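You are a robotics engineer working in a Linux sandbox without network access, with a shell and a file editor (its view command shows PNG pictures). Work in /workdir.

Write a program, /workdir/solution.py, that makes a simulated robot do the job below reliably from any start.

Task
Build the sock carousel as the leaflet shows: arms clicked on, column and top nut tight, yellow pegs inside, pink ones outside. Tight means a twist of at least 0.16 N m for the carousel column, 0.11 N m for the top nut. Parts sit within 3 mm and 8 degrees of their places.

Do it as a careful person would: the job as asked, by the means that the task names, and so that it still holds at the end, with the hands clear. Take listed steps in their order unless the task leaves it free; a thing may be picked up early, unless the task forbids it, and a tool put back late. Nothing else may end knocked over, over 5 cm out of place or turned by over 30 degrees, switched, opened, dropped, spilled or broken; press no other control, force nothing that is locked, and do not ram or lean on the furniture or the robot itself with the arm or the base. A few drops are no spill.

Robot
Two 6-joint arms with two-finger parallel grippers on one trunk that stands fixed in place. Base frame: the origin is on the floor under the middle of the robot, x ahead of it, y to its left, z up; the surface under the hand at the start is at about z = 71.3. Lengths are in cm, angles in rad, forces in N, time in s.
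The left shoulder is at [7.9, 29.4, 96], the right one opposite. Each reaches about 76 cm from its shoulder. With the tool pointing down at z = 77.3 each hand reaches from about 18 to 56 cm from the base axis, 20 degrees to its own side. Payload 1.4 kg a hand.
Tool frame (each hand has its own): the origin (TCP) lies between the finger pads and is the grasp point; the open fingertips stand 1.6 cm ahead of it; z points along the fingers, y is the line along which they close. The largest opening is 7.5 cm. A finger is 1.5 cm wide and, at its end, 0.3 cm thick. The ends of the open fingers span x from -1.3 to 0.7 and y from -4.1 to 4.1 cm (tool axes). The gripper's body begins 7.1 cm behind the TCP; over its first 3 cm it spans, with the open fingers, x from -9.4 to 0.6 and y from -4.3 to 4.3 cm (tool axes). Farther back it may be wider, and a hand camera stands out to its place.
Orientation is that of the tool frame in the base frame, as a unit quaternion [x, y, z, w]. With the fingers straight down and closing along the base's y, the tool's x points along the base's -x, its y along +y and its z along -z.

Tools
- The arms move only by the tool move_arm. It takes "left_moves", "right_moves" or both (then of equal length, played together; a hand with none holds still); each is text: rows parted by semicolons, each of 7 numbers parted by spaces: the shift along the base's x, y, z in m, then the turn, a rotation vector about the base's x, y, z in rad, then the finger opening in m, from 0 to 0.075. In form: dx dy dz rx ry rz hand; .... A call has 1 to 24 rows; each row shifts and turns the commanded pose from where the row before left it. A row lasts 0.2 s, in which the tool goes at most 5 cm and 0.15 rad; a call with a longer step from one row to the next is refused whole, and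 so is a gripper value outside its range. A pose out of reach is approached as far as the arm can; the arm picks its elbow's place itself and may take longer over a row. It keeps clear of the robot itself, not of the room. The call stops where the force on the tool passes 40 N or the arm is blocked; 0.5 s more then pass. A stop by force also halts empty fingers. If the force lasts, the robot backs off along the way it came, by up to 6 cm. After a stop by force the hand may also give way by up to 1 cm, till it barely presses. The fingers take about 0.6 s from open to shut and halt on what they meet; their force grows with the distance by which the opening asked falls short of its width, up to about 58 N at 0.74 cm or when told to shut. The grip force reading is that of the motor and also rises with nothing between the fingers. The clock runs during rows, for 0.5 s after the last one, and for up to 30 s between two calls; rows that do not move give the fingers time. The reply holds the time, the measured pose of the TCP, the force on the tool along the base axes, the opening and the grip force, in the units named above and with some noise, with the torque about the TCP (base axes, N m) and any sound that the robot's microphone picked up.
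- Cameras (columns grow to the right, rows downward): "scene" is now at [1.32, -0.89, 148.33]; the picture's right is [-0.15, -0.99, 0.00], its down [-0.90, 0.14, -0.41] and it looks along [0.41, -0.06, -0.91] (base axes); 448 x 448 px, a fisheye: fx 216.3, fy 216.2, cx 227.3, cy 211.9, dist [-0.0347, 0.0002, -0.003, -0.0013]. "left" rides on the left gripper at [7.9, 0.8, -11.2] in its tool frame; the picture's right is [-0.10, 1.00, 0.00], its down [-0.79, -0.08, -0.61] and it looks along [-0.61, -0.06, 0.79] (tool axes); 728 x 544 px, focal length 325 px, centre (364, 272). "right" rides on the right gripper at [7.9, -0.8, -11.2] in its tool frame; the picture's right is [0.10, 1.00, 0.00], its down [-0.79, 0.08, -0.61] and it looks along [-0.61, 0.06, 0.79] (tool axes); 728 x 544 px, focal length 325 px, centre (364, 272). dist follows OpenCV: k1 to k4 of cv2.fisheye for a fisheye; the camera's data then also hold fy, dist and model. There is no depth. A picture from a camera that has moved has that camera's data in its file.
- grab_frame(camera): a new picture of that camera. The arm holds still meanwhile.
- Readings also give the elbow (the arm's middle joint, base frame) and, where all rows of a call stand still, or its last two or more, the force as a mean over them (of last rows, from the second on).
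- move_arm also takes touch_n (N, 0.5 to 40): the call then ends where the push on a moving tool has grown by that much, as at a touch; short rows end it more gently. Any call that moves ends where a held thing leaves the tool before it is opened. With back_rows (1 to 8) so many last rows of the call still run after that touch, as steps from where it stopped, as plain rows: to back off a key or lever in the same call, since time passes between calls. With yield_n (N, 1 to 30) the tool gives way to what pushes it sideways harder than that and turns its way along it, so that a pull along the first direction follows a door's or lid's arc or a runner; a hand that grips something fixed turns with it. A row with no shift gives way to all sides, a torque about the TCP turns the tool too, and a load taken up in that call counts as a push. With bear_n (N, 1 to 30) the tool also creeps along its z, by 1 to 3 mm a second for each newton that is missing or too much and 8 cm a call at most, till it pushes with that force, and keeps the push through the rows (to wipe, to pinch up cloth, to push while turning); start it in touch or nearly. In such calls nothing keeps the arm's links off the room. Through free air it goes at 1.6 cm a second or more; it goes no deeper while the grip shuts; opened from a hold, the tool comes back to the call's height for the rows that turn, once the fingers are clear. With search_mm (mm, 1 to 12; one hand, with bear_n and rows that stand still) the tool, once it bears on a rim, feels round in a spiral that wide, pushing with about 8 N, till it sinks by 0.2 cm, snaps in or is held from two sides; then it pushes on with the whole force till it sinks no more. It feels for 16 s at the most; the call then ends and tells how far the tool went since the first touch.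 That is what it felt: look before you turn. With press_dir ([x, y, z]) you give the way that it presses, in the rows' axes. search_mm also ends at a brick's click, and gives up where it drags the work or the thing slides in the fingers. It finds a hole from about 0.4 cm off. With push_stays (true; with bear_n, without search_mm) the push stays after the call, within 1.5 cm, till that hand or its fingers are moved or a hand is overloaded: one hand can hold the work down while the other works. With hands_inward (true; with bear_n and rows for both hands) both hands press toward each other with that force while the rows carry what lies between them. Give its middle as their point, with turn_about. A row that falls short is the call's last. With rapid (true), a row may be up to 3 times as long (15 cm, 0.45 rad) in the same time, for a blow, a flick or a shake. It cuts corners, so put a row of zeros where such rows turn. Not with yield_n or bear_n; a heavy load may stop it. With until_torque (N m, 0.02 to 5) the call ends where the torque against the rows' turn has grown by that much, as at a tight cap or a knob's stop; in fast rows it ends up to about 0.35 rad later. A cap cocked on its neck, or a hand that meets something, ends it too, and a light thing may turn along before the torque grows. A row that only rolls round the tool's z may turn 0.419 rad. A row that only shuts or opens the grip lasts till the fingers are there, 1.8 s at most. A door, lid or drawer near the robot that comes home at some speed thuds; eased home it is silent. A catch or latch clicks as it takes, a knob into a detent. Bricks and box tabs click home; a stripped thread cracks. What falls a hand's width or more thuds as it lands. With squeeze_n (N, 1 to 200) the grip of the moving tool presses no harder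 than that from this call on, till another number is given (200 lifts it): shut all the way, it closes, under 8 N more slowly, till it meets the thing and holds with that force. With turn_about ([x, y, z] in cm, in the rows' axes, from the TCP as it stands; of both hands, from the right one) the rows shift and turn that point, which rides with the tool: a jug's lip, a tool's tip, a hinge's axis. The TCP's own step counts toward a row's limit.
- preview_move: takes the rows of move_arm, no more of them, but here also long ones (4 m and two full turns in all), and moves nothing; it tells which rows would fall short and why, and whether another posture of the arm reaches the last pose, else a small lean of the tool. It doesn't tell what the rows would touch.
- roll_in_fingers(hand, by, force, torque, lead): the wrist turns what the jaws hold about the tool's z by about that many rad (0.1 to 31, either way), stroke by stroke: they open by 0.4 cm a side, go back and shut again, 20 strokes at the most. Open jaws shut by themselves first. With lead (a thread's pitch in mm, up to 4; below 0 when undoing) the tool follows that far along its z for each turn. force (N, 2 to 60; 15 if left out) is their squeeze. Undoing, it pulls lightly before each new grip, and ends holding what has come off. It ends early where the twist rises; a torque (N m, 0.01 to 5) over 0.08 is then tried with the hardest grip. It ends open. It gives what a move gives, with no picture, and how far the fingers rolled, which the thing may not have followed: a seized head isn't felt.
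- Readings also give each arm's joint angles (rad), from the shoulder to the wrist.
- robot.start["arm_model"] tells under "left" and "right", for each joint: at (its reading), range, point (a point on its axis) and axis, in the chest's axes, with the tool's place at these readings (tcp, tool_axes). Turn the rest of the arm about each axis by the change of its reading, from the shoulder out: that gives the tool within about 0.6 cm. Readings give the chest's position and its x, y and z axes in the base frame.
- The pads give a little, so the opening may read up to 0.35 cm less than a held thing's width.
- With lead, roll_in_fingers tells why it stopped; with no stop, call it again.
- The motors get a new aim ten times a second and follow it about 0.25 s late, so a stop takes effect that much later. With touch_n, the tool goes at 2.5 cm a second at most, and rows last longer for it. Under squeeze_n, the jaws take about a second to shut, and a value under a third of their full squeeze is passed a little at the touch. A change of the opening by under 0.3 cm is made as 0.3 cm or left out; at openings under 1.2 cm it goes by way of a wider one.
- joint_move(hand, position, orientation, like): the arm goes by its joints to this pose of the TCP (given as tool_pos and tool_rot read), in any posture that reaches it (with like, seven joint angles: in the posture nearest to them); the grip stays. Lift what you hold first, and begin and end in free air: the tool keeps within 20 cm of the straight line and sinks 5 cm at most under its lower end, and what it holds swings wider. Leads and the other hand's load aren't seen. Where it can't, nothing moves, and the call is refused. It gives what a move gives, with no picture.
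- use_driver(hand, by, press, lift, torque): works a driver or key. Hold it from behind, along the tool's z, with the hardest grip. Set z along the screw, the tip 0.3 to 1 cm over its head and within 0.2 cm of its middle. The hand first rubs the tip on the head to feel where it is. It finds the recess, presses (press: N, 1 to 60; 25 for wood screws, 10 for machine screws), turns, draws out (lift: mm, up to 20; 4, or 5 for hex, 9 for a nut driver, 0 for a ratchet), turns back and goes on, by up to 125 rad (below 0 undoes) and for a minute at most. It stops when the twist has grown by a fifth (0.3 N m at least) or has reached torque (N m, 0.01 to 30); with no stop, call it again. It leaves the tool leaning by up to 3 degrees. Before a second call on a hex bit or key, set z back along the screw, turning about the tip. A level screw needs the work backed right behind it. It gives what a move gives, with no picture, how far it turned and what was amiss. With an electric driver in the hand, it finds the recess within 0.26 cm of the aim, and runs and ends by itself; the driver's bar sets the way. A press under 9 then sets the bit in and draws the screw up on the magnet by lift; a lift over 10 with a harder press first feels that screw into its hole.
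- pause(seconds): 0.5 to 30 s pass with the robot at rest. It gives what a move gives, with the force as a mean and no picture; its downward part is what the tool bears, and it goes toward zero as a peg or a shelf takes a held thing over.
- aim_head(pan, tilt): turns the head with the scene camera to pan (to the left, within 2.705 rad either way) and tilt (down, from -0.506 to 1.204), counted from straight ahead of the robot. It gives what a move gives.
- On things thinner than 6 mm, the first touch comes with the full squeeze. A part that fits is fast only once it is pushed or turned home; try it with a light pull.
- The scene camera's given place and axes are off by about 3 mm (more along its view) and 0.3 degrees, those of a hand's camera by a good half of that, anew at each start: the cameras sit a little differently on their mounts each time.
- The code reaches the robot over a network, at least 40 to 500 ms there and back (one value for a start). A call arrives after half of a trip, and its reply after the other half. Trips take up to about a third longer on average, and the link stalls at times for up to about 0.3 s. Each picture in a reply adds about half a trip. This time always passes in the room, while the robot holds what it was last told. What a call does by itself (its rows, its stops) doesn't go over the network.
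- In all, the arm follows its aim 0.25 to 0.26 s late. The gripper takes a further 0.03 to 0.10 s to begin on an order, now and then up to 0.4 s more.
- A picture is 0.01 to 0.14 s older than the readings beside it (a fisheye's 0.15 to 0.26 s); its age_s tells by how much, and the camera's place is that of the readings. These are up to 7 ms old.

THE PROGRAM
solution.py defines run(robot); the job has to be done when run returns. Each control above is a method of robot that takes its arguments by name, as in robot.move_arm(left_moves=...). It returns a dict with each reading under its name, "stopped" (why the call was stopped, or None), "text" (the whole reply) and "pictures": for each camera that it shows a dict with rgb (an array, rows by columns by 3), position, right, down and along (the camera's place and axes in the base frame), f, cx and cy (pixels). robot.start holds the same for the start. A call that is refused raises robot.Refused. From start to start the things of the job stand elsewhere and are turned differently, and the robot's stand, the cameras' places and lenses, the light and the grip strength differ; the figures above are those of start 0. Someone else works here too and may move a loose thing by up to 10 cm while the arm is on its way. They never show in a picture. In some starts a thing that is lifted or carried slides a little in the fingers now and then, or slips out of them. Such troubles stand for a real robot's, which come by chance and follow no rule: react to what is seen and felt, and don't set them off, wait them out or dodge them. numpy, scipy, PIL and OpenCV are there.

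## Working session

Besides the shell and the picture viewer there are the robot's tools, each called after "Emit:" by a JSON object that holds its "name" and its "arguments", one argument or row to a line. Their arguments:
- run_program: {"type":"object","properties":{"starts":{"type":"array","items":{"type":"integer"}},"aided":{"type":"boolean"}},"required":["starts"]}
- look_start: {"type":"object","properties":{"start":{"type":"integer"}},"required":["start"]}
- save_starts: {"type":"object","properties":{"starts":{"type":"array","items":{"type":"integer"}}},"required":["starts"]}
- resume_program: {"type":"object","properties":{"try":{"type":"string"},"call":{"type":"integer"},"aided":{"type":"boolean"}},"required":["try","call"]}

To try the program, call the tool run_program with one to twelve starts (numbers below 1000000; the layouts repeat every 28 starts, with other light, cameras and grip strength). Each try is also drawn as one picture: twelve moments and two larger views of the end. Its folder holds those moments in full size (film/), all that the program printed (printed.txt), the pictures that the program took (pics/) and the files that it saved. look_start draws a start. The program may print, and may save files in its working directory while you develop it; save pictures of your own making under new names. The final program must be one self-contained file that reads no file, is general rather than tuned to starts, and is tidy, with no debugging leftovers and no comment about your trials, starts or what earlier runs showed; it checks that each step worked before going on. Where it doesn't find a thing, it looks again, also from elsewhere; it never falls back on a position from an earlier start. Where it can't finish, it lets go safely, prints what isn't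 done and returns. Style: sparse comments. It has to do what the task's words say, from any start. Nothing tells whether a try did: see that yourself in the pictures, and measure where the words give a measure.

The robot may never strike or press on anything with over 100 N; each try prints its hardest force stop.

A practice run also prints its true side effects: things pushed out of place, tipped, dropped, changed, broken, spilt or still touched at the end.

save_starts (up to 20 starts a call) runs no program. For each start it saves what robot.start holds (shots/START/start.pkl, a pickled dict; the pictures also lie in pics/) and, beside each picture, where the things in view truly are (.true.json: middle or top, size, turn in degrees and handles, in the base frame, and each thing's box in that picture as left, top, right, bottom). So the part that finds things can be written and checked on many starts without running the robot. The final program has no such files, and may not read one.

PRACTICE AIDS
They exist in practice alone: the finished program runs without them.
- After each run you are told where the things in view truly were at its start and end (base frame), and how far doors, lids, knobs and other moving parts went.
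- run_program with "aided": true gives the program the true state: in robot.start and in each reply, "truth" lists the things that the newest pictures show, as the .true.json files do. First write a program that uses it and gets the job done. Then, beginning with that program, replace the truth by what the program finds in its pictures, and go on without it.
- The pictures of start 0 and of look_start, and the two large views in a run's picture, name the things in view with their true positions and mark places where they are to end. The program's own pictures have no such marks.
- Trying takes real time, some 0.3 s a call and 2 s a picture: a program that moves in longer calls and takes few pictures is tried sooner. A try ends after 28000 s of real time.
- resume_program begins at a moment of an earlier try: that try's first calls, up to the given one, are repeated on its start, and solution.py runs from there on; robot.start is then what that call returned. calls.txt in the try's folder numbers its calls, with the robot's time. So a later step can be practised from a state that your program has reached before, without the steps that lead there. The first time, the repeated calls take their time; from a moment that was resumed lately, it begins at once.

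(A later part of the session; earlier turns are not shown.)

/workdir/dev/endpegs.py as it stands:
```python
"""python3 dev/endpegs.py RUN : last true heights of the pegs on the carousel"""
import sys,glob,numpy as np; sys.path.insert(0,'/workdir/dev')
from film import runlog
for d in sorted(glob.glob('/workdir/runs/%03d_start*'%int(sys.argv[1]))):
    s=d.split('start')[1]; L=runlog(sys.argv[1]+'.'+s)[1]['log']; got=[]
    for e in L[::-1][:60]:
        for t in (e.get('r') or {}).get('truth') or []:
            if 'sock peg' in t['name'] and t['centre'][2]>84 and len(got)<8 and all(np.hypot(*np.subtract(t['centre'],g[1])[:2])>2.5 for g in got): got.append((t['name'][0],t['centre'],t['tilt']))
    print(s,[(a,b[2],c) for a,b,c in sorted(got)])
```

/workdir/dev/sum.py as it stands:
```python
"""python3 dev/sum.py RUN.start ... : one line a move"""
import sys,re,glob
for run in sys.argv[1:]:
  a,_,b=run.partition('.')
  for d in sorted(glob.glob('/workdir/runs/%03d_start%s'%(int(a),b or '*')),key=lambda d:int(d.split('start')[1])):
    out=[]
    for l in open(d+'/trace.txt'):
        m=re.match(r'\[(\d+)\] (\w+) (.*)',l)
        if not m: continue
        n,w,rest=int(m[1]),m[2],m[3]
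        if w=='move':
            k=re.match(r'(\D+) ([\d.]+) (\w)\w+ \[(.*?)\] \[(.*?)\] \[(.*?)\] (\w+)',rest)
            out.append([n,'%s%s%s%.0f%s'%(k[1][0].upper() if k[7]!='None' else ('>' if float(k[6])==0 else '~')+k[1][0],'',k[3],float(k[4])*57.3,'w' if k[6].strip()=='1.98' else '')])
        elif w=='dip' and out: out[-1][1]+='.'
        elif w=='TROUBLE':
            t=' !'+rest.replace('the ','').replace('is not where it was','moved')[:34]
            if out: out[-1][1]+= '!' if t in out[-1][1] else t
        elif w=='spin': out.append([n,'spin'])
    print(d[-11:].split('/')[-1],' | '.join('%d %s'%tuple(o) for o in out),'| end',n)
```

Emit:
{"name": "run_program", "arguments": {
  "starts": [123,126,128,129,130,132,133,134,135,136,137,138],
  "aided": true
}}

```text
start 123: the program ran to its end; ended at 1628 s after 971 calls; force stops 0; side effects: none; picture: runs/092_start123/film.png
truly, at the start (base frame, cm): weighted carousel foot middle [26.4, 16.9, 75.8], turned -35.0 degrees; carousel hub middle [70.5, -4.0, 75.1], turned -40.0 degrees; carousel arm middle [25.4, -1.4, 74.5], turned -43.0 degrees; carousel arm middle [33.6, 1.6, 74.5], turned -31.0 degrees; carousel arm middle [44.6, 6.6, 74.5], turned -47.0 degrees; carousel arm middle [38.8, 23.6, 74.5], turned -33.0 degrees; yellow sock peg middle [40.7, -2.7, 76.6], turned 0.0 degrees; yellow sock peg middle [46.0, -22.4, 76.6], turned 103.0 degrees; yellow sock peg middle [55.0, -11.3, 76.6], turned 58.0 degrees; pink sock peg middle [48.8, -18.0, 76.6], turned 118.0 degrees; pink sock peg middle [61.5, -1.0, 76.6], turned -108.0 degrees; pink sock peg middle [39.1, 14.1, 76.6], turned 63.0 degrees; pink sock peg middle [55.3, -16.2, 76.6], turned 44.0 degrees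; carousel column middle [49.6, 14.6, 75.6], turned -11.0 degrees; top nut middle [57.2, 2.9, 75.0], turned -121.0 degrees; sock middle [38.7, -56.7, 71.8], its own corners (two of the hem, then the upper outer ends) [[56.5, -49.3, 72.2], [35.9, -48.2, 71.5], [23.4, -69.5, 71.6], [30.7, -72.9, 71.7]], the middle of its top edge [42.7, -53.3, 71.5], 100% lying open
truly, at the end (base frame, cm): weighted carousel foot middle [28.1, 17.2, 75.8], turned -35.0 degrees; carousel hub middle [28.1, 17.2, 85.8], turned -56.0 degrees; carousel arm middle [31.5, 12.3, 86.4], turned -56.0 degrees; carousel arm middle [23.2, 13.8, 86.4], turned -146.0 degrees; carousel arm middle [33.0, 20.6, 86.4], turned 35.0 degrees; carousel arm middle [24.8, 22.1, 86.4], turned 124.0 degrees; yellow sock peg middle [24.8, 22.1, 85.6], turned -55.0 degrees; yellow sock peg middle [23.2, 13.9, 85.6], turned -146.0 degrees; yellow sock peg middle [33.0, 20.7, 85.6], turned -146.0 degrees; yellow sock peg middle [31.5, 12.3, 85.6], turned -56.0 degrees; pink sock peg middle [36.1, 22.8, 85.6], turned -145.0 degrees; pink sock peg middle [20.2, 11.8, 85.6], turned -145.0 degrees; pink sock peg middle [33.5, 9.3, 85.6], turned 123.0 degrees; pink sock peg middle [22.7, 25.2, 85.6], turned 123.0 degrees; carousel column middle [28.1, 17.2, 82.1], turned 85.0 degrees; top nut middle [28.1, 17.2, 88.0], turned -112.0 degrees

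start 126: the program ran to its end; ended at 1550 s after 916 calls; force stops 0; side effects: none; picture: runs/092_start126/film.png
truly, at the start (base frame, cm): weighted carousel foot middle [46.6, 6.4, 75.8], turned -81.0 degrees; carousel hub middle [58.1, -21.3, 75.1], turned 166.0 degrees; carousel arm middle [35.7, -16.8, 74.5], turned -92.0 degrees; carousel arm middle [40.9, -15.4, 74.5], turned -99.0 degrees; carousel arm middle [45.4, -17.0, 74.5], turned -86.0 degrees; carousel arm middle [49.7, -16.5, 74.5], turned -82.0 degrees; yellow sock peg middle [55.5, -46.3, 76.6], turned 5.0 degrees; yellow sock peg middle [41.2, -42.5, 76.6], turned 136.0 degrees; yellow sock peg middle [33.1, -7.9, 76.6], turned -19.0 degrees; yellow sock peg middle [31.7, -16.7, 76.6], turned 178.0 degrees; pink sock peg middle [54.5, -29.5, 76.6], turned 105.0 degrees; pink sock peg middle [64.4, -42.4, 76.6], turned 50.0 degrees; pink sock peg middle [32.3, -1.7, 76.6], turned 60.0 degrees; pink sock peg middle [39.8, -7.3, 76.6], turned -169.0 degrees; carousel column middle [55.4, -7.4, 75.6], turned 8.0 degrees; top nut middle [73.6, -38.1, 75.0], turned 130.0 degrees
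truly, at the end (base frame, cm): weighted carousel foot middle [46.6, 6.4, 75.8], turned -81.0 degrees; carousel hub middle [46.6, 6.4, 85.8], turned 64.0 degrees; carousel arm middle [43.9, 1.0, 86.4], turned -117.0 degrees; carousel arm middle [49.2, 11.8, 86.4], turned 64.0 degrees; carousel arm middle [41.2, 9.0, 86.4], turned 154.0 degrees; carousel arm middle [52.0, 3.8, 86.4], turned -26.0 degrees; yellow sock peg middle [43.9, 1.0, 85.6], turned -117.0 degrees; yellow sock peg middle [49.2, 11.7, 85.6], turned 64.0 degrees; yellow sock peg middle [51.9, 3.8, 85.6], turned 155.0 degrees; yellow sock peg middle [41.3, 9.0, 85.6], turned 155.0 degrees; pink sock peg middle [42.2, -2.2, 85.6], turned -117.0 degrees; pink sock peg middle [55.4, 2.1, 85.7], turned 153.0 degrees; pink sock peg middle [37.9, 10.6, 85.6], turned -26.0 degrees; pink sock peg middle [50.8, 15.0, 85.6], turned 63.0 degrees; carousel column middle [46.6, 6.4, 82.1], turned 163.0 degrees; top nut middle [46.6, 6.4, 88.0], turned 159.0 degrees

start 128: the program ran to its end; ended at 1581 s after 944 calls; force stops 0; side effects: none; picture: runs/092_start128/film.png
truly, at the start (base frame, cm): weighted carousel foot middle [34.1, 19.3, 75.8], turned -40.0 degrees; carousel hub middle [66.0, -17.7, 75.1], turned 162.0 degrees; carousel arm middle [29.0, -6.2, 74.5], turned 125.0 degrees; carousel arm middle [43.3, -3.0, 74.5], turned 165.0 degrees; carousel arm middle [60.2, 0.8, 74.5], turned 26.0 degrees; carousel arm middle [44.0, 5.2, 74.5], turned -51.0 degrees; yellow sock peg middle [59.9, -13.6, 76.6], turned 132.0 degrees; yellow sock peg middle [39.7, -8.8, 76.6], turned -60.0 degrees; yellow sock peg middle [49.9, 10.7, 76.6], turned -27.0 degrees; yellow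 sock peg middle [53.5, 13.4, 76.6], turned -44.0 degrees; pink sock peg middle [35.6, -3.6, 76.6], turned 68.0 degrees; pink sock peg middle [35.0, 3.2, 76.6], turned 143.0 degrees; pink sock peg middle [66.0, -1.0, 76.6], turned 70.0 degrees; pink sock peg middle [44.2, 14.8, 76.6], turned -118.0 degrees; carousel column middle [23.0, 6.6, 75.6], turned 139.0 degrees; top nut middle [73.9, -7.9, 75.0], turned -27.0 degrees
truly, at the end (base frame, cm): weighted carousel foot middle [34.1, 19.4, 75.8], turned -41.0 degrees; carousel hub middle [34.1, 19.4, 85.8], turned -131.0 degrees; carousel arm middle [30.2, 14.9, 86.4], turned -130.0 degrees; carousel arm middle [38.1, 23.9, 86.4], turned 48.0 degrees; carousel arm middle [29.6, 23.3, 86.4], turned 140.0 degrees; carousel arm middle [38.7, 15.6, 86.4], turned -40.0 degrees; yellow sock peg middle [38.6, 15.6, 85.6], turned -39.0 degrees; yellow sock peg middle [30.3, 14.9, 85.6], turned 50.0 degrees; yellow sock peg middle [29.6, 23.3, 85.6], turned 139.0 degrees; yellow sock peg middle [38.1, 23.9, 85.6], turned 48.0 degrees; pink sock peg middle [41.5, 13.3, 85.6], turned 142.0 degrees; pink sock peg middle [40.6, 26.6, 85.6], turned -132.0 degrees; pink sock peg middle [26.8, 25.8, 85.6], turned 142.0 degrees; pink sock peg middle [27.9, 12.1, 85.6], turned -130.0 degrees; carousel column middle [34.1, 19.4, 82.1], turned -157.0 degrees; top nut middle [34.1, 19.4, 88.0], turned -3.0 degrees
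Trying again: the nut is not where it was
Trying again: the nut is not where it was
Trying again: the yellow peg is not where it was

start 129: the program ran to its end; ended at 1281 s after 861 calls; force stops 0; side effects: none; picture: runs/092_start129/film.png
truly, at the start (base frame, cm): weighted carousel foot middle [34.3, -4.1, 75.8], turned -78.0 degrees; carousel hub middle [26.1, -52.7, 75.1], turned -47.0 degrees; carousel arm middle [19.7, -22.3, 74.5], turned 93.0 degrees; carousel arm middle [23.9, -24.7, 74.5], turned -96.0 degrees; carousel arm middle [30.3, -20.8, 74.5], turned -79.0 degrees; yellow sock peg middle [43.0, -37.6, 76.6], turned -106.0 degrees; yellow sock peg middle [38.1, -39.3, 76.6], turned 163.0 degrees; yellow sock peg middle [21.1, -2.5, 76.6], turned 67.0 degrees; yellow sock peg middle [52.4, -51.8, 76.6], turned 14.0 degrees; pink sock peg middle [18.2, -30.5, 76.6], turned -177.0 degrees; pink sock peg middle [53.3, -47.8, 76.6], turned -28.0 degrees; pink sock peg middle [34.8, -33.4, 76.6], turned -172.0 degrees; pink sock peg middle [32.9, -50.9, 76.6], turned 12.0 degrees; carousel column middle [41.0, -19.6, 75.6], turned -36.0 degrees; top nut middle [42.5, -31.2, 75.0], turned -97.0 degrees; peg block middle [25.2, -38.3, 75.2], turned -86.0 degrees
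truly, at the end (base frame, cm): weighted carousel foot middle [34.2, -4.1, 75.8], turned -79.0 degrees; carousel hub middle [34.2, -4.1, 85.8], turned -3.0 degrees; carousel arm middle [40.2, -4.5, 86.4], turned -4.0 degrees; carousel arm middle [34.1, -10.1, 86.4], turned -91.0 degrees; carousel arm middle [34.6, 1.8, 86.4], turned 86.0 degrees; carousel arm middle [28.3, -3.8, 86.4], turned 176.0 degrees; yellow sock peg middle [34.1, -10.1, 85.6], turned -92.0 degrees; yellow sock peg middle [40.2, -4.5, 85.6], turned 175.0 degrees; yellow sock peg middle [28.3, -3.8, 85.6], turned 177.0 degrees; yellow sock peg middle [34.6, 1.8, 85.6], turned 86.0 degrees; pink sock peg middle [34.9, 5.5, 85.6], turned -93.0 degrees; pink sock peg middle [43.9, -4.8, 85.6], turned -5.0 degrees; pink sock peg middle [34.0, -13.8, 85.6], turned -92.0 degrees; pink sock peg middle [24.6, -3.6, 85.6], turned -3.0 degrees; carousel column middle [34.2, -4.1, 82.1], turned -87.0 degrees; top nut middle [34.2, -4.1, 88.0], turned -86.0 degrees
Trying again: there is nothing to turn

start 130: the program ran to its end; ended at 1879 s after 1127 calls; force stops 0; side effects: none; picture: runs/092_start130/film.png
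truly, at the start (base frame, cm): weighted carousel foot middle [28.0, 24.0, 75.8], turned -109.0 degrees; carousel hub middle [55.3, -15.0, 75.1], turned -74.0 degrees; carousel arm middle [30.2, -4.7, 74.5], turned 0.0 degrees; carousel arm middle [33.6, 1.3, 74.5], turned -44.0 degrees; carousel arm middle [38.8, 3.6, 74.5], turned -41.0 degrees; carousel arm middle [38.7, 12.3, 74.5], turned -56.0 degrees; yellow sock peg middle [61.9, -1.9, 76.6], turned -108.0 degrees; yellow sock peg middle [35.7, -10.4, 76.6], turned 140.0 degrees; yellow sock peg middle [46.1, 2.0, 76.6], turned -149.0 degrees; yellow sock peg middle [44.3, 14.9, 76.6], turned -130.0 degrees; pink sock peg middle [24.2, 1.7, 76.6], turned 67.0 degrees; pink sock peg middle [53.9, -23.5, 76.6], turned 68.0 degrees; pink sock peg middle [33.4, 10.5, 76.6], turned -56.0 degrees; pink sock peg middle [46.4, 11.4, 76.6], turned 42.0 degrees; carousel column middle [54.0, 5.1, 75.6], turned -2.0 degrees; top nut middle [68.0, -4.7, 75.0], turned -13.0 degrees
truly, at the end (base frame, cm): weighted carousel foot middle [28.0, 24.0, 75.8], turned -109.0 degrees; carousel hub middle [28.0, 24.0, 85.8], turned -131.0 degrees; carousel arm middle [32.5, 20.1, 86.4], turned -41.0 degrees; carousel arm middle [24.1, 19.5, 86.4], turned -131.0 degrees; carousel arm middle [23.4, 27.8, 86.4], turned 141.0 degrees; carousel arm middle [31.8, 28.6, 86.4], turned 51.0 degrees; yellow sock peg middle [32.5, 20.1, 85.6], turned 140.0 degrees; yellow sock peg middle [23.4, 27.8, 85.6], turned -39.0 degrees; yellow sock peg middle [31.8, 28.6, 85.6], turned -128.0 degrees; yellow sock peg middle [24.1, 19.5, 85.6], turned 49.0 degrees; pink sock peg middle [35.3, 17.8, 85.6], turned -41.0 degrees; pink sock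 peg middle [21.7, 16.8, 85.6], turned 50.0 degrees; pink sock peg middle [34.1, 31.5, 85.6], turned 50.0 degrees; pink sock peg middle [20.5, 30.1, 85.6], turned 141.0 degrees; carousel column middle [28.0, 24.0, 82.1], turned -176.0 degrees; top nut middle [28.0, 24.0, 88.0], turned 26.0 degrees
Trying again: the arm is not where it was
Trying again: the arm is not held properly
Trying again: the left arm was stopped: stopped in row 5 (left hand): the held thing left the tool; the commanded pose is now the measured one
Trying again: the arm does not click
Trying again: the yellow peg is not where it was
Trying again: the yellow peg does not follow the fingertips

start 132: the program ran to its end; ended at 1794 s after 1076 calls; force stops 0; side effects: none; picture: runs/092_start132/film.png
truly, at the start (base frame, cm): weighted carousel foot middle [32.2, 23.9, 75.8], turned -66.0 degrees; carousel hub middle [55.3, 11.5, 75.1], turned 93.0 degrees; carousel arm middle [32.7, 1.6, 74.5], turned 179.0 degrees; carousel arm middle [72.1, -1.7, 74.5], turned -66.0 degrees; carousel arm middle [42.5, 7.1, 74.5], turned -44.0 degrees; carousel arm middle [41.2, 3.7, 74.5], turned -42.0 degrees; yellow sock peg middle [61.6, 4.9, 76.6], turned -96.0 degrees; yellow sock peg middle [39.4, -9.3, 76.6], turned -77.0 degrees; yellow sock peg middle [48.2, 17.3, 76.6], turned 10.0 degrees; pink sock peg middle [46.6, 21.7, 76.6], turned -35.0 degrees; pink sock peg middle [29.5, 7.9, 76.6], turned -123.0 degrees; pink sock peg middle [40.2, -3.8, 76.6], turned 139.0 degrees; carousel column middle [43.8, 12.7, 75.6], turned -54.0 degrees; top nut middle [58.4, -17.2, 75.0], turned -22.0 degrees; carousel leaflet middle [59.0, 32.1, 87.3], turned -45.0 degrees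; peg block middle [50.9, -4.9, 75.2], turned -45.0 degrees
truly, at the end (base frame, cm): weighted carousel foot middle [29.2, 21.8, 75.8], turned -53.0 degrees; carousel hub middle [29.2, 21.8, 85.8], turned 74.0 degrees; carousel arm middle [34.9, 20.0, 86.4], turned -18.0 degrees; carousel arm middle [30.8, 27.5, 86.4], turned 74.0 degrees; carousel arm middle [23.5, 23.4, 86.4], turned 165.0 degrees; carousel arm middle [27.5, 16.1, 86.4], turned -107.0 degrees; yellow sock peg middle [23.5, 23.4, 85.6], turned 165.0 degrees; yellow sock peg middle [27.5, 16.1, 85.6], turned -109.0 degrees; yellow sock peg middle [34.9, 20.0, 85.6], turned -18.0 degrees; yellow sock peg middle [30.8, 27.5, 85.6], turned 74.0 degrees; pink sock peg middle [26.4, 12.6, 85.6], turned -107.0 degrees; pink sock peg middle [19.9, 24.4, 85.6], turned -15.0 degrees; pink sock peg middle [38.4, 18.9, 85.6], turned 162.0 degrees; carousel column middle [29.2, 21.8, 82.2], turned -116.0 degrees; top nut middle [29.2, 21.8, 88.0], turned 52.0 degrees; thumb nut middle [18.7, 52.0, 74.7], turned 135.0 degrees
Trying again: the hub is not where it was
Trying again: the pink peg does not come in line
Trying again: the pink peg is not where it was

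start 133: the program ran to its end; ended at 2298 s after 1406 calls; force stops 0; side effects: none; picture: runs/092_start133/film.png
truly, at the start (base frame, cm): weighted carousel foot middle [38.0, 16.8, 75.8], turned -156.0 degrees; carousel hub middle [60.1, -0.2, 75.1], turned -29.0 degrees; carousel arm middle [33.5, -1.9, 74.5], turned 31.0 degrees; carousel arm middle [41.2, -6.4, 74.5], turned 133.0 degrees; carousel arm middle [45.8, -2.4, 74.5], turned -42.0 degrees; carousel arm middle [49.7, -0.9, 74.5], turned -43.0 degrees; yellow sock peg middle [54.3, 9.3, 76.6], turned -135.0 degrees; yellow sock peg middle [68.4, -12.5, 76.6], turned -97.0 degrees; yellow sock peg middle [35.7, -7.9, 76.6], turned -100.0 degrees; yellow sock peg middle [38.1, -15.3, 76.6], turned 51.0 degrees; pink sock peg middle [58.3, -26.2, 76.6], turned 13.0 degrees; pink sock peg middle [36.3, -12.3, 76.6], turned -142.0 degrees; pink sock peg middle [25.9, 5.8, 76.6], turned -135.0 degrees; carousel column middle [50.8, 5.7, 75.6], turned 131.0 degrees; top nut middle [66.8, -6.1, 75.0], turned 140.0 degrees; crank grip middle [24.0, 30.4, 75.7], turned 135.0 degrees
truly, at the end (base frame, cm): weighted carousel foot middle [30.7, 8.4, 75.8], turned -163.0 degrees; carousel hub middle [30.7, 8.4, 85.8], turned -156.0 degrees; carousel arm middle [36.2, 10.8, 86.4], turned 24.0 degrees; carousel arm middle [33.3, 3.0, 86.4], turned -64.0 degrees; carousel arm middle [25.3, 5.9, 86.4], turned -156.0 degrees; carousel arm middle [28.3, 13.8, 86.4], turned 114.0 degrees; yellow sock peg middle [28.3, 13.7, 85.6], turned 116.0 degrees; yellow sock peg middle [36.2, 10.8, 85.6], turned 21.0 degrees; yellow sock peg middle [25.3, 5.9, 85.6], turned -156.0 degrees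; yellow sock peg middle [33.3, 3.0, 85.6], turned 115.0 degrees; pink sock peg middle [34.9, -0.3, 85.6], turned 114.0 degrees; pink sock peg middle [22.0, 4.4, 85.6], turned -156.0 degrees; pink sock peg middle [39.6, 12.3, 85.6], turned 21.0 degrees; pink sock peg middle [26.8, 17.1, 85.6], turned 115.0 degrees; carousel column middle [30.7, 8.4, 82.1], turned -114.0 degrees; top nut middle [30.7, 8.4, 88.0], turned -178.0 degrees
Trying again: the left arm was stopped: stopped in row 5 (left hand): the held thing left the tool; the commanded pose is now the measured one
Trying again: the arm is not held properly
Trying again: the arm does not click
Trying again: the carousel has been moved
Trying again: the arm is not where it was
Trying again: the arm is not where it was
Trying again: the arm is held too much askew
Trying again: the arm is not held properly
Trying again: the arm does not click
Trying again: the yellow peg is not where it was

start 134: the program ran to its end; ended at 2557 s after 1418 calls; force stops 0; side effects: none; picture: runs/092_start134/film.png
truly, at the start (base frame, cm): weighted carousel foot middle [35.2, 18.7, 75.8], turned -56.0 degrees; carousel hub middle [63.7, 5.9, 75.1], turned 51.0 degrees; carousel arm middle [42.1, -9.0, 74.5], turned -22.0 degrees; carousel arm middle [46.6, -3.6, 74.5], turned -54.0 degrees; carousel arm middle [47.8, 1.6, 74.5], turned -42.0 degrees; carousel arm middle [47.5, 8.9, 74.5], turned -46.0 degrees; yellow sock peg middle [55.8, -16.4, 77.2], turned 130.0 degrees; yellow sock peg middle [39.7, 3.7, 76.6], turned 158.0 degrees; yellow sock peg middle [53.7, -22.3, 76.6], turned 140.0 degrees; yellow sock peg middle [69.3, 2.5, 76.6], turned -168.0 degrees; pink sock peg middle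 [45.7, 27.1, 76.6], turned 137.0 degrees; pink sock peg middle [26.6, 9.5, 76.6], turned -93.0 degrees; pink sock peg middle [55.9, 3.2, 76.6], turned 178.0 degrees; carousel column middle [56.4, 14.6, 75.6], turned 172.0 degrees; top nut middle [69.9, -15.0, 75.0], turned 105.0 degrees; crank grip middle [27.6, 33.9, 75.7], turned 135.0 degrees
truly, at the end (base frame, cm): weighted carousel foot middle [35.2, 18.7, 75.8], turned -56.0 degrees; carousel hub middle [35.2, 18.7, 85.8], turned -63.0 degrees; carousel arm middle [40.6, 21.3, 86.4], turned 26.0 degrees; carousel arm middle [32.4, 24.0, 86.4], turned 119.0 degrees; carousel arm middle [38.0, 13.4, 86.4], turned -63.0 degrees; carousel arm middle [29.9, 16.0, 86.4], turned -153.0 degrees; yellow sock peg middle [40.6, 21.3, 85.6], turned 26.0 degrees; yellow sock peg middle [32.4, 23.9, 85.6], turned 119.0 degrees; yellow sock peg middle [30.0, 16.0, 85.6], turned -154.0 degrees; yellow sock peg middle [37.9, 13.4, 85.6], turned -61.0 degrees; pink sock peg middle [26.7, 14.3, 85.6], turned -153.0 degrees; pink sock peg middle [30.6, 27.2, 85.6], turned -62.0 degrees; pink sock peg middle [43.9, 22.9, 85.6], turned 26.0 degrees; pink sock peg middle [39.7, 10.1, 85.6], turned -63.0 degrees; carousel column middle [35.2, 18.7, 82.1], turned -146.0 degrees; top nut middle [35.2, 18.7, 88.0], turned -103.0 degrees
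Trying again: the pink peg is not where it was
Trying again: the arm is not where it was
Trying again: the arm is not where it was
Trying again: the arm is not where it was
Trying again: the arm is not where it was
Trying again: the pink peg has not stayed in its place
Trying again: the pink peg does not come in line
Trying again: the pink peg does not come in line
Trying again: the pink peg does not come in line
Trying again: the pink peg does not come in line
Trying again: the pink peg does not come in line
Trying again: the pink peg is not where it was
Trying again: the pink peg is not to be seen

start 135: the program ran to its end; ended at 1385 s after 855 calls; force stops 0; side effects: none; picture: runs/092_start135/film.png
truly, at the start (base frame, cm): weighted carousel foot middle [31.0, 19.2, 75.8], turned -56.0 degrees; carousel hub middle [55.6, 7.6, 75.1], turned -35.0 degrees; carousel arm middle [38.2, -8.1, 74.5], turned -44.0 degrees; carousel arm middle [38.9, -3.6, 74.5], turned -46.0 degrees; carousel arm middle [42.0, 1.0, 74.5], turned -68.0 degrees; carousel arm middle [48.8, 3.1, 74.5], turned 134.0 degrees; yellow sock peg middle [66.7, -2.7, 76.6], turned 136.0 degrees; yellow sock peg middle [60.6, 3.0, 76.6], turned -155.0 degrees; yellow sock peg middle [70.9, -0.1, 76.6], turned -103.0 degrees; yellow sock peg middle [51.7, -21.8, 76.6], turned -85.0 degrees; pink sock peg middle [20.8, 13.7, 76.6], turned -123.0 degrees; pink sock peg middle [27.7, -0.7, 76.6], turned 28.0 degrees; pink sock peg middle [58.8, -27.3, 76.6], turned -133.0 degrees; carousel column middle [46.6, 13.9, 75.6], turned -154.0 degrees; top nut middle [63.3, -19.8, 75.0], turned -61.0 degrees; peg block middle [50.9, -12.0, 75.2], turned -45.0 degrees
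truly, at the end (base frame, cm): weighted carousel foot middle [31.0, 19.1, 75.8], turned -56.0 degrees; carousel hub middle [31.0, 19.2, 85.8], turned 49.0 degrees; carousel arm middle [34.9, 23.7, 86.4], turned 49.0 degrees; carousel arm middle [26.5, 23.1, 86.4], turned 139.0 degrees; carousel arm middle [35.6, 15.3, 86.4], turned -40.0 degrees; carousel arm middle [27.1, 14.7, 86.4], turned -132.0 degrees; yellow sock peg middle [26.5, 23.1, 85.6], turned -40.0 degrees; yellow sock peg middle [35.5, 15.3, 85.6], turned -39.0 degrees; yellow sock peg middle [27.1, 14.7, 85.6], turned -131.0 degrees; yellow sock peg middle [34.9, 23.7, 85.6], turned 48.0 degrees; pink sock peg middle [37.3, 26.5, 85.6], turned -132.0 degrees; pink sock peg middle [23.7, 25.5, 85.6], turned 139.0 degrees; pink sock peg middle [24.7, 12.0, 85.6], turned 49.0 degrees; pink sock peg middle [38.4, 13.0, 85.6], turned -40.0 degrees; carousel column middle [31.0, 19.1, 82.1], turned -75.0 degrees; top nut middle [31.0, 19.1, 88.0], turned -29.0 degrees
Trying again: the yellow peg is not where it was
Trying again: the yellow peg is not held properly
Trying again: the fingers do not get round the yellow peg

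start 136: the program ran to its end; ended at 1408 s after 840 calls; force stops 0; side effects: none; picture: runs/092_start136/film.png
truly, at the start (base frame, cm): weighted carousel foot middle [27.1, 26.0, 75.8], turned -28.0 degrees; carousel hub middle [56.7, 10.4, 75.1], turned 149.0 degrees; carousel arm middle [33.0, 3.6, 74.5], turned -47.0 degrees; carousel arm middle [38.1, 5.3, 74.5], turned -50.0 degrees; carousel arm middle [38.5, 11.5, 74.5], turned -36.0 degrees; carousel arm middle [42.0, 14.3, 74.5], turned -43.0 degrees; yellow sock peg middle [57.1, -6.0, 76.6], turned 179.0 degrees; yellow sock peg middle [33.8, -2.7, 76.6], turned 138.0 degrees; yellow sock peg middle [41.0, 23.3, 76.6], turned -23.0 degrees; yellow sock peg middle [68.7, 5.2, 76.6], turned -172.0 degrees; pink sock peg middle [49.9, -10.1, 76.6], turned -149.0 degrees; pink sock peg middle [54.8, -9.4, 76.6], turned 89.0 degrees; pink sock peg middle [45.8, -15.5, 76.6], turned 17.0 degrees; pink sock peg middle [24.9, 7.7, 76.6], turned 138.0 degrees; carousel column middle [44.9, 18.7, 75.6], turned 170.0 degrees; top nut middle [71.1, 14.0, 75.0], turned 109.0 degrees
truly, at the end (base frame, cm): weighted carousel foot middle [27.1, 26.0, 75.8], turned -27.0 degrees; carousel hub middle [27.2, 26.0, 85.8], turned 58.0 degrees; carousel arm middle [24.0, 20.9, 86.4], turned -122.0 degrees; carousel arm middle [22.0, 29.1, 86.4], turned 149.0 degrees; carousel arm middle [32.2, 22.7, 86.4], turned -33.0 degrees; carousel arm middle [30.3, 31.1, 86.4], turned 58.0 degrees; yellow sock peg middle [24.0, 21.0, 85.6], turned -121.0 degrees; yellow sock peg middle [32.2, 22.8, 85.6], turned 147.0 degrees; yellow sock peg middle [30.3, 31.0, 85.6], turned 59.0 degrees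; yellow sock peg middle [22.0, 29.1, 85.6], turned -29.0 degrees; pink sock peg middle [32.2, 34.2, 85.6], turned 58.0 degrees; pink sock peg middle [22.1, 17.8, 85.6], turned 58.0 degrees; pink sock peg middle [35.2, 20.7, 85.6], turned 147.0 degrees; pink sock peg middle [18.9, 31.0, 85.6], turned -29.0 degrees; carousel column middle [27.1, 26.0, 82.1], turned -70.0 degrees; top nut middle [27.1, 26.0, 88.0], turned 134.0 degrees

start 137: the program ran to its end; ended at 1413 s after 937 calls; force stops 0; side effects: none; picture: runs/092_start137/film.png
truly, at the start (base frame, cm): weighted carousel foot middle [23.6, 21.5, 75.8], turned -43.0 degrees; carousel hub middle [48.9, 9.7, 75.1], turned 156.0 degrees; carousel arm middle [24.4, 6.0, 74.5], turned 133.0 degrees; carousel arm middle [34.8, -4.4, 74.5], turned 164.0 degrees; carousel arm middle [38.2, 4.3, 74.5], turned -51.0 degrees; carousel arm middle [41.5, 8.3, 74.5], turned -45.0 degrees; yellow sock peg middle [36.9, -15.0, 76.6], turned 117.0 degrees; yellow sock peg middle [30.4, 13.3, 76.6], turned -25.0 degrees; yellow sock peg middle [58.7, -17.1, 76.6], turned 142.0 degrees; yellow sock peg middle [42.4, -3.5, 76.6], turned -9.0 degrees; pink sock peg middle [54.2, 2.3, 76.6], turned -78.0 degrees; pink sock peg middle [62.1, 1.3, 76.6], turned -72.0 degrees; pink sock peg middle [61.7, -9.6, 76.6], turned -140.0 degrees; pink sock peg middle [50.0, -20.3, 76.6], turned 99.0 degrees; carousel column middle [36.0, 27.4, 75.6], turned -179.0 degrees; top nut middle [68.1, 5.3, 75.0], turned 16.0 degrees
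truly, at the end (base frame, cm): weighted carousel foot middle [28.8, 21.7, 75.8], turned -43.0 degrees; carousel hub middle [28.9, 21.7, 85.8], turned -128.0 degrees; carousel arm middle [24.1, 25.4, 86.4], turned 142.0 degrees; carousel arm middle [33.5, 18.0, 86.4], turned -38.0 degrees; carousel arm middle [32.5, 26.4, 86.4], turned 53.0 degrees; carousel arm middle [25.1, 17.0, 86.4], turned -129.0 degrees; yellow sock peg middle [25.2, 17.0, 85.6], turned -128.0 degrees; yellow sock peg middle [24.1, 25.4, 85.6], turned 143.0 degrees; yellow sock peg middle [33.5, 18.0, 85.6], turned -39.0 degrees; yellow sock peg middle [32.5, 26.4, 85.6], turned 54.0 degrees; pink sock peg middle [21.2, 27.6, 85.6], turned 142.0 degrees; pink sock peg middle [34.7, 29.4, 85.6], turned 52.0 degrees; pink sock peg middle [22.8, 14.2, 85.6], turned -129.0 degrees; pink sock peg middle [36.4, 15.7, 85.6], turned 141.0 degrees; carousel column middle [28.8, 21.7, 82.1], turned -97.0 degrees; top nut middle [28.8, 21.7, 88.0], turned 56.0 degrees
Trying again: the yellow peg is not where it was

start 138: the program ran to its end; ended at 1717 s after 959 calls; force stops 0; side effects: none; picture: runs/092_start138/film.png
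truly, at the start (base frame, cm): weighted carousel foot middle [29.6, 15.0, 75.8], turned -48.0 degrees; carousel hub middle [55.8, 3.9, 75.1], turned -31.0 degrees; carousel arm middle [66.4, -16.1, 74.5], turned -67.0 degrees; carousel arm middle [26.3, 4.1, 74.5], turned 142.0 degrees; carousel arm middle [37.9, -1.2, 74.5], turned 102.0 degrees; carousel arm middle [42.8, 5.5, 74.5], turned -49.0 degrees; yellow sock peg middle [45.7, 10.6, 76.6], turned 139.0 degrees; yellow sock peg middle [56.3, -26.9, 76.6], turned 59.0 degrees; yellow sock peg middle [63.7, -4.4, 76.6], turned -68.0 degrees; yellow sock peg middle [41.7, 13.4, 76.6], turned 51.0 degrees; pink sock peg middle [41.0, -10.0, 76.6], turned 162.0 degrees; pink sock peg middle [48.6, 0.5, 76.6], turned 20.0 degrees; pink sock peg middle [46.6, -5.7, 76.6], turned 72.0 degrees; pink sock peg middle [48.5, -23.9, 76.6], turned 30.0 degrees; carousel column middle [51.4, 13.9, 75.6], turned 117.0 degrees; top nut middle [72.0, -3.8, 75.0], turned 14.0 degrees
truly, at the end (base frame, cm): weighted carousel foot middle [29.6, 15.0, 75.8], turned -48.0 degrees; carousel hub middle [29.6, 15.0, 85.8], turned -142.0 degrees; carousel arm middle [34.4, 18.6, 86.4], turned 36.0 degrees; carousel arm middle [33.2, 10.3, 86.4], turned -53.0 degrees; carousel arm middle [24.9, 11.4, 86.4], turned -142.0 degrees; carousel arm middle [25.9, 19.7, 86.4], turned 128.0 degrees; yellow sock peg middle [25.9, 19.7, 85.6], turned -51.0 degrees; yellow sock peg middle [24.9, 11.4, 85.6], turned -142.0 degrees; yellow sock peg middle [33.2, 10.3, 85.6], turned 132.0 degrees; yellow sock peg middle [34.4, 18.6, 85.6], turned -145.0 degrees; pink sock peg middle [37.4, 20.7, 85.6], turned 36.0 degrees; pink sock peg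 middle [23.7, 22.6, 85.6], turned 128.0 degrees; pink sock peg middle [35.4, 7.4, 85.6], turned 127.0 degrees; pink sock peg middle [22.0, 9.1, 85.6], turned 39.0 degrees; carousel column middle [29.6, 15.0, 82.1], turned -90.0 degrees; top nut middle [29.6, 15.0, 88.0], turned 22.0 degrees
Trying again: the left arm was stopped: stopped in row 6 (left hand): the held thing left the tool; the commanded pose is now the measured one
Trying again: the pink peg is not where it was
```

```bash
cd /workdir; diff -rq dev/src dev/src084; python3 dev/endpegs.py 92; python3 dev/tight.py 92; python3 dev/sum.py 92.134 | cut -c1-200 | tail -90
```

```text
123 [('p', 85.6, 0), ('p', 85.6, 0), ('p', 85.6, 0), ('p', 85.6, 1), ('y', 85.6, 1), ('y', 85.6, 0), ('y', 85.6, 2), ('y', 85.6, 1)]
126 [('p', 85.6, 0), ('p', 85.6, 1), ('p', 85.6, 0), ('p', 85.7, 4), ('y', 85.6, 0), ('y', 85.6, 1), ('y', 85.6, 1), ('y', 85.6, 1)]
128 [('p', 85.6, 4), ('p', 85.6, 0), ('p', 85.6, 2), ('p', 85.6, 0), ('y', 85.6, 1), ('y', 85.6, 0), ('y', 85.6, 3), ('y', 85.6, 2)]
129 [('p', 85.6, 2), ('p', 85.6, 1), ('p', 85.6, 1), ('p', 85.6, 1), ('y', 85.6, 0), ('y', 85.6, 0), ('y', 85.6, 1), ('y', 85.6, 1)]
130 [('p', 85.6, 3), ('p', 85.6, 0), ('p', 85.6, 1), ('p', 85.6, 2), ('y', 85.6, 1), ('y', 85.6, 2), ('y', 85.6, 1), ('y', 85.6, 1)]
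132 [('p', 85.6, 0), ('p', 85.6, 0), ('p', 85.6, 1), ('p', 85.6, 0), ('y', 85.6, 0), ('y', 85.6, 0), ('y', 85.6, 0), ('y', 85.6, 0)]
133 [('p', 85.6, 1), ('p', 85.6, 1), ('p', 85.6, 2), ('p', 85.6, 3), ('y', 85.6, 0), ('y', 85.6, 0), ('y', 85.6, 1), ('y', 85.6, 2)]
134 [('p', 85.6, 1), ('p', 85.6, 1), ('p', 85.6, 3), ('p', 85.6, 0), ('y', 85.6, 0), ('y', 85.6, 1), ('y', 85.6, 2), ('y', 85.6, 0)]
135 [('p', 85.6, 1), ('p', 85.6, 1), ('p', 85.6, 0), ('p', 85.6, 1), ('y', 85.6, 1), ('y', 85.6, 1), ('y', 85.6, 0), ('y', 85.6, 1)]
136 [('p', 85.6, 2), ('p', 85.6, 0), ('p', 85.6, 0), ('p', 85.6, 0), ('y', 85.6, 1), ('y', 85.6, 1), ('y', 85.6, 1), ('y', 85.6, 1)]
137 [('p', 85.6, 0), ('p', 85.6, 1), ('p', 85.6, 1), ('p', 85.6, 0), ('y', 85.6, 3), ('y', 85.6, 1), ('y', 85.6, 1), ('y', 85.6, 0)]
138 [('p', 85.6, 0), ('p', 85.6, 1), ('p', 85.6, 1), ('p', 85.6, 0), ('y', 85.6, 1), ('y', 85.6, 2), ('y', 85.6, 2), ('y', 85.6, 1)]
123 column twist 0.45 free 0.05 rel 120.0->120.0 | op nut twist 0.48 free 0.04 rel 163.0->163.0
126 column twist 0.51 free 0.06 rel 244.0->244.0 | op nut twist 0.37 free 0.06 rel 356.0->356.0
128 column twist 0.46 free 0.06 rel 244.0->244.0 | op nut twist 0.50 free 0.07 rel 154.0->154.0
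129 column twist 0.46 free 0.07 rel 351.0->352.0 | op nut twist 0.42 free 0.06 rel 1.0->1.0
130 column twist 0.45 free 0.06 rel 293.0->293.0 | op nut twist 0.37 free 0.06 rel 202.0->202.0
132 column twist 0.55 free 0.07 rel 290.0->297.0 | op nut twist 0.49 free 0.04 rel 167.0->168.0
133 column twist 0.58 free 0.07 rel 49.0->49.0 | op nut twist 0.43 free 0.06 rel 296.0->296.0
134 column twist 0.51 free 0.06 rel 270.0->270.0 | op nut twist 0.45 free 0.07 rel 43.0->43.0
135 column twist 0.51 free 0.08 rel 341.0->341.0 | op nut twist 0.38 free 0.05 rel 46.0->46.0
136 column twist 0.59 free 0.07 rel 318.0->317.0 | op nut twist 0.38 free 0.06 rel 204.0->204.0
137 column twist 0.46 free 0.06 rel 306.0->306.0 | op nut twist 0.49 free 0.06 rel 153.0->153.0
138 column twist 0.44 free 0.08 rel 318.0->318.0 | op nut twist 0.46 free 0.07 rel 112.0->112.0
92_start134 43 ~al30 | 68 ~al30 | 89 ~pl30 | 111 ~pl10 !pink peg moved  | 114 ~pr40 | 138 ~cl90 | 162 Cl68. | 261 Hl40. | 298 Al10. | 326 Al52 !arm moved  | 333 Al0. | 364 ~al30 !arm moved  | 367 spin
```

```bash
cd /workdir && python3 dev/sum.py 92.134; python3 dev/sum.py 92.133;  python3 dev/sum.py 92.132; python3 dev/sum.py 92.130; grep -n "TROUBLE" runs/092_start134/trace.txt
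```

```text
92_start134 43 ~al30 | 68 ~al30 | 89 ~pl30 | 111 ~pl10 !pink peg moved  | 114 ~pr40 | 138 ~cl90 | 162 Cl68. | 261 Hl40. | 298 Al10. | 326 Al52 !arm moved  | 333 Al0. | 364 ~al30 !arm moved  | 367 spin | 374 Ar52 !arm moved  | 386 ~ar10 !arm moved  | 391 Ar46. | 420 ~ar10 | 442 Al10. | 483 ~nr46 | 508 Nl10. | 620 Yl0. | 652 Yr40. | 683 spin | 694 Yr30. | 725 Yl60. | 776 Pl20. | 809 Pl30. !pink peg has not stayed in its pla | 850 Pr30. | 884 spin | 894 Pr40 !pink peg does not come in line  | 979 Pr20 !pink peg does not come in line  | 1059 spin | 1068 spin | 1076 Pr20 !pink peg does not come in line  | 1141 Pr40 !pink peg does not come in line  | 1220 spin | 1229 Pl30. !pink peg does not come in line  | 1315 spin | 1323 Pl20. | 1362 Pl0 !pink peg moved  !pink peg is not to be seen  | end 1417
92_start133 43 ~ar30 | 65 ~cl-50 | 89 Cl0. | 202 Hl46. | 245 Al20 !left arm was stopped: stopped in r | 257 Al20. | 286 Al20 !arm is not held properly  | 296 Al10. | 326 Al20. !arm does not click  | 387 ~ar10 | 413 ~ar40 | 435 ~ar10 | 455 Al0. | 486 ~al40 | 508 Al30 !carousel has been moved  | 535 Al20 !arm moved  | 538 Al20 !arm moved  | 551 spin | 562 Ar0.... !arm is held too much askew  | 660 spin | 671 Ar20 !arm is not held properly  | 685 spin | 695 spin | 702 Ar10. !arm does not click  | 760 ~ar30 | 781 ~ar52 | 807 Ar30. | 847 Nr52. | 962 Yr20. | 996 Yr20. | 1023 Yr40 !yellow peg moved  | 1026 Yl40. | 1072 Yr50w.. | 1129 Pr10. | 1170 Pr20. | 1198 Pr60w. | 1235 ~pr42w | 1261 >pr30 | 1269 >pr40 | 1278 >pr30 | 1285 ~pr47w | 1306 >pr30 | 1313 ~pr25w | 1335 ~pr42w | 1357 Pl30. | end 1405
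92_start132 42 ~al10 | 67 Cr68... | 224 Hl30 !hub moved  | 227 Hl0. | 260 Al20. | 290 Al20. | 319 ~al10 | 342 Al10. | 369 ~yl40w | 391 ~nr30 | 411 >ar57 | 420 >ar46 | 430 >ar40 | 438 spin | 448 Ar40. | 480 Nr46. | 601 Yl10. | 629 Yl20. | 658 Yl20. | 693 Yl50. | 728 Pl20. | 764 Pl0. | 794 Pl0. | 822 Pl40w.... !pink peg does not come in line  | 975 Pr20 !pink peg moved  | 982 ~pl25w | 1009 ~pr52w | 1031 Pr30. | end 1074
92_start130 45 ~cl90 | 73 ~cl90 | 94 ~cl90 | 115 ~cr-50 | 138 Cl30. | 233 Hr40. | 277 Al10 !arm moved  | 287 Al10. | 320 Al20. | 353 Al0. | 396 ~al10 !arm is not held properly  | 408 >al15 | 416 >al0 | 424 spin | 431 Al10 !left arm was stopped: stopped in r | 443 Al20... !arm does not click  | 519 ~al46 | 540 Al0. | 572 >nr61 | 584 Nr52......... | 767 Yl20. | 793 Yl20. | 824 Yl10. | 853 ~yl47w !yellow peg moved  | 858 >yl52 !yellow peg does not follow fingert | 869 >yr52 | 880 >yr46 | 887 ~yr25w | 908 ~yl-32w | 934 spin | 941 Yl10. | 970 Pl10. | 997 Pl10. | 1027 Pl10. | 1067 spin | 1074 Pr30. | end 1126
36:[113] TROUBLE the pink peg is not where it was 
186:[330] TROUBLE the arm is not where it was 
223:[366] TROUBLE the arm is not where it was 
231:[383] TROUBLE the arm is not where it was 
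234:[388] TROUBLE the arm is not where it was 
596:[849] TROUBLE the pink peg has not stayed in its place 
659:[943] TROUBLE the pink peg does not come in line 
695:[1024] TROUBLE the pink peg does not come in line 
736:[1120] TROUBLE the pink peg does not come in line 
768:[1185] TROUBLE the pink peg does not come in line 
831:[1287] TROUBLE the pink peg does not come in line 
881:[1364] TROUBLE the pink peg is not where it was 
894:[1407] TROUBLE the pink peg is not to be seen 
```

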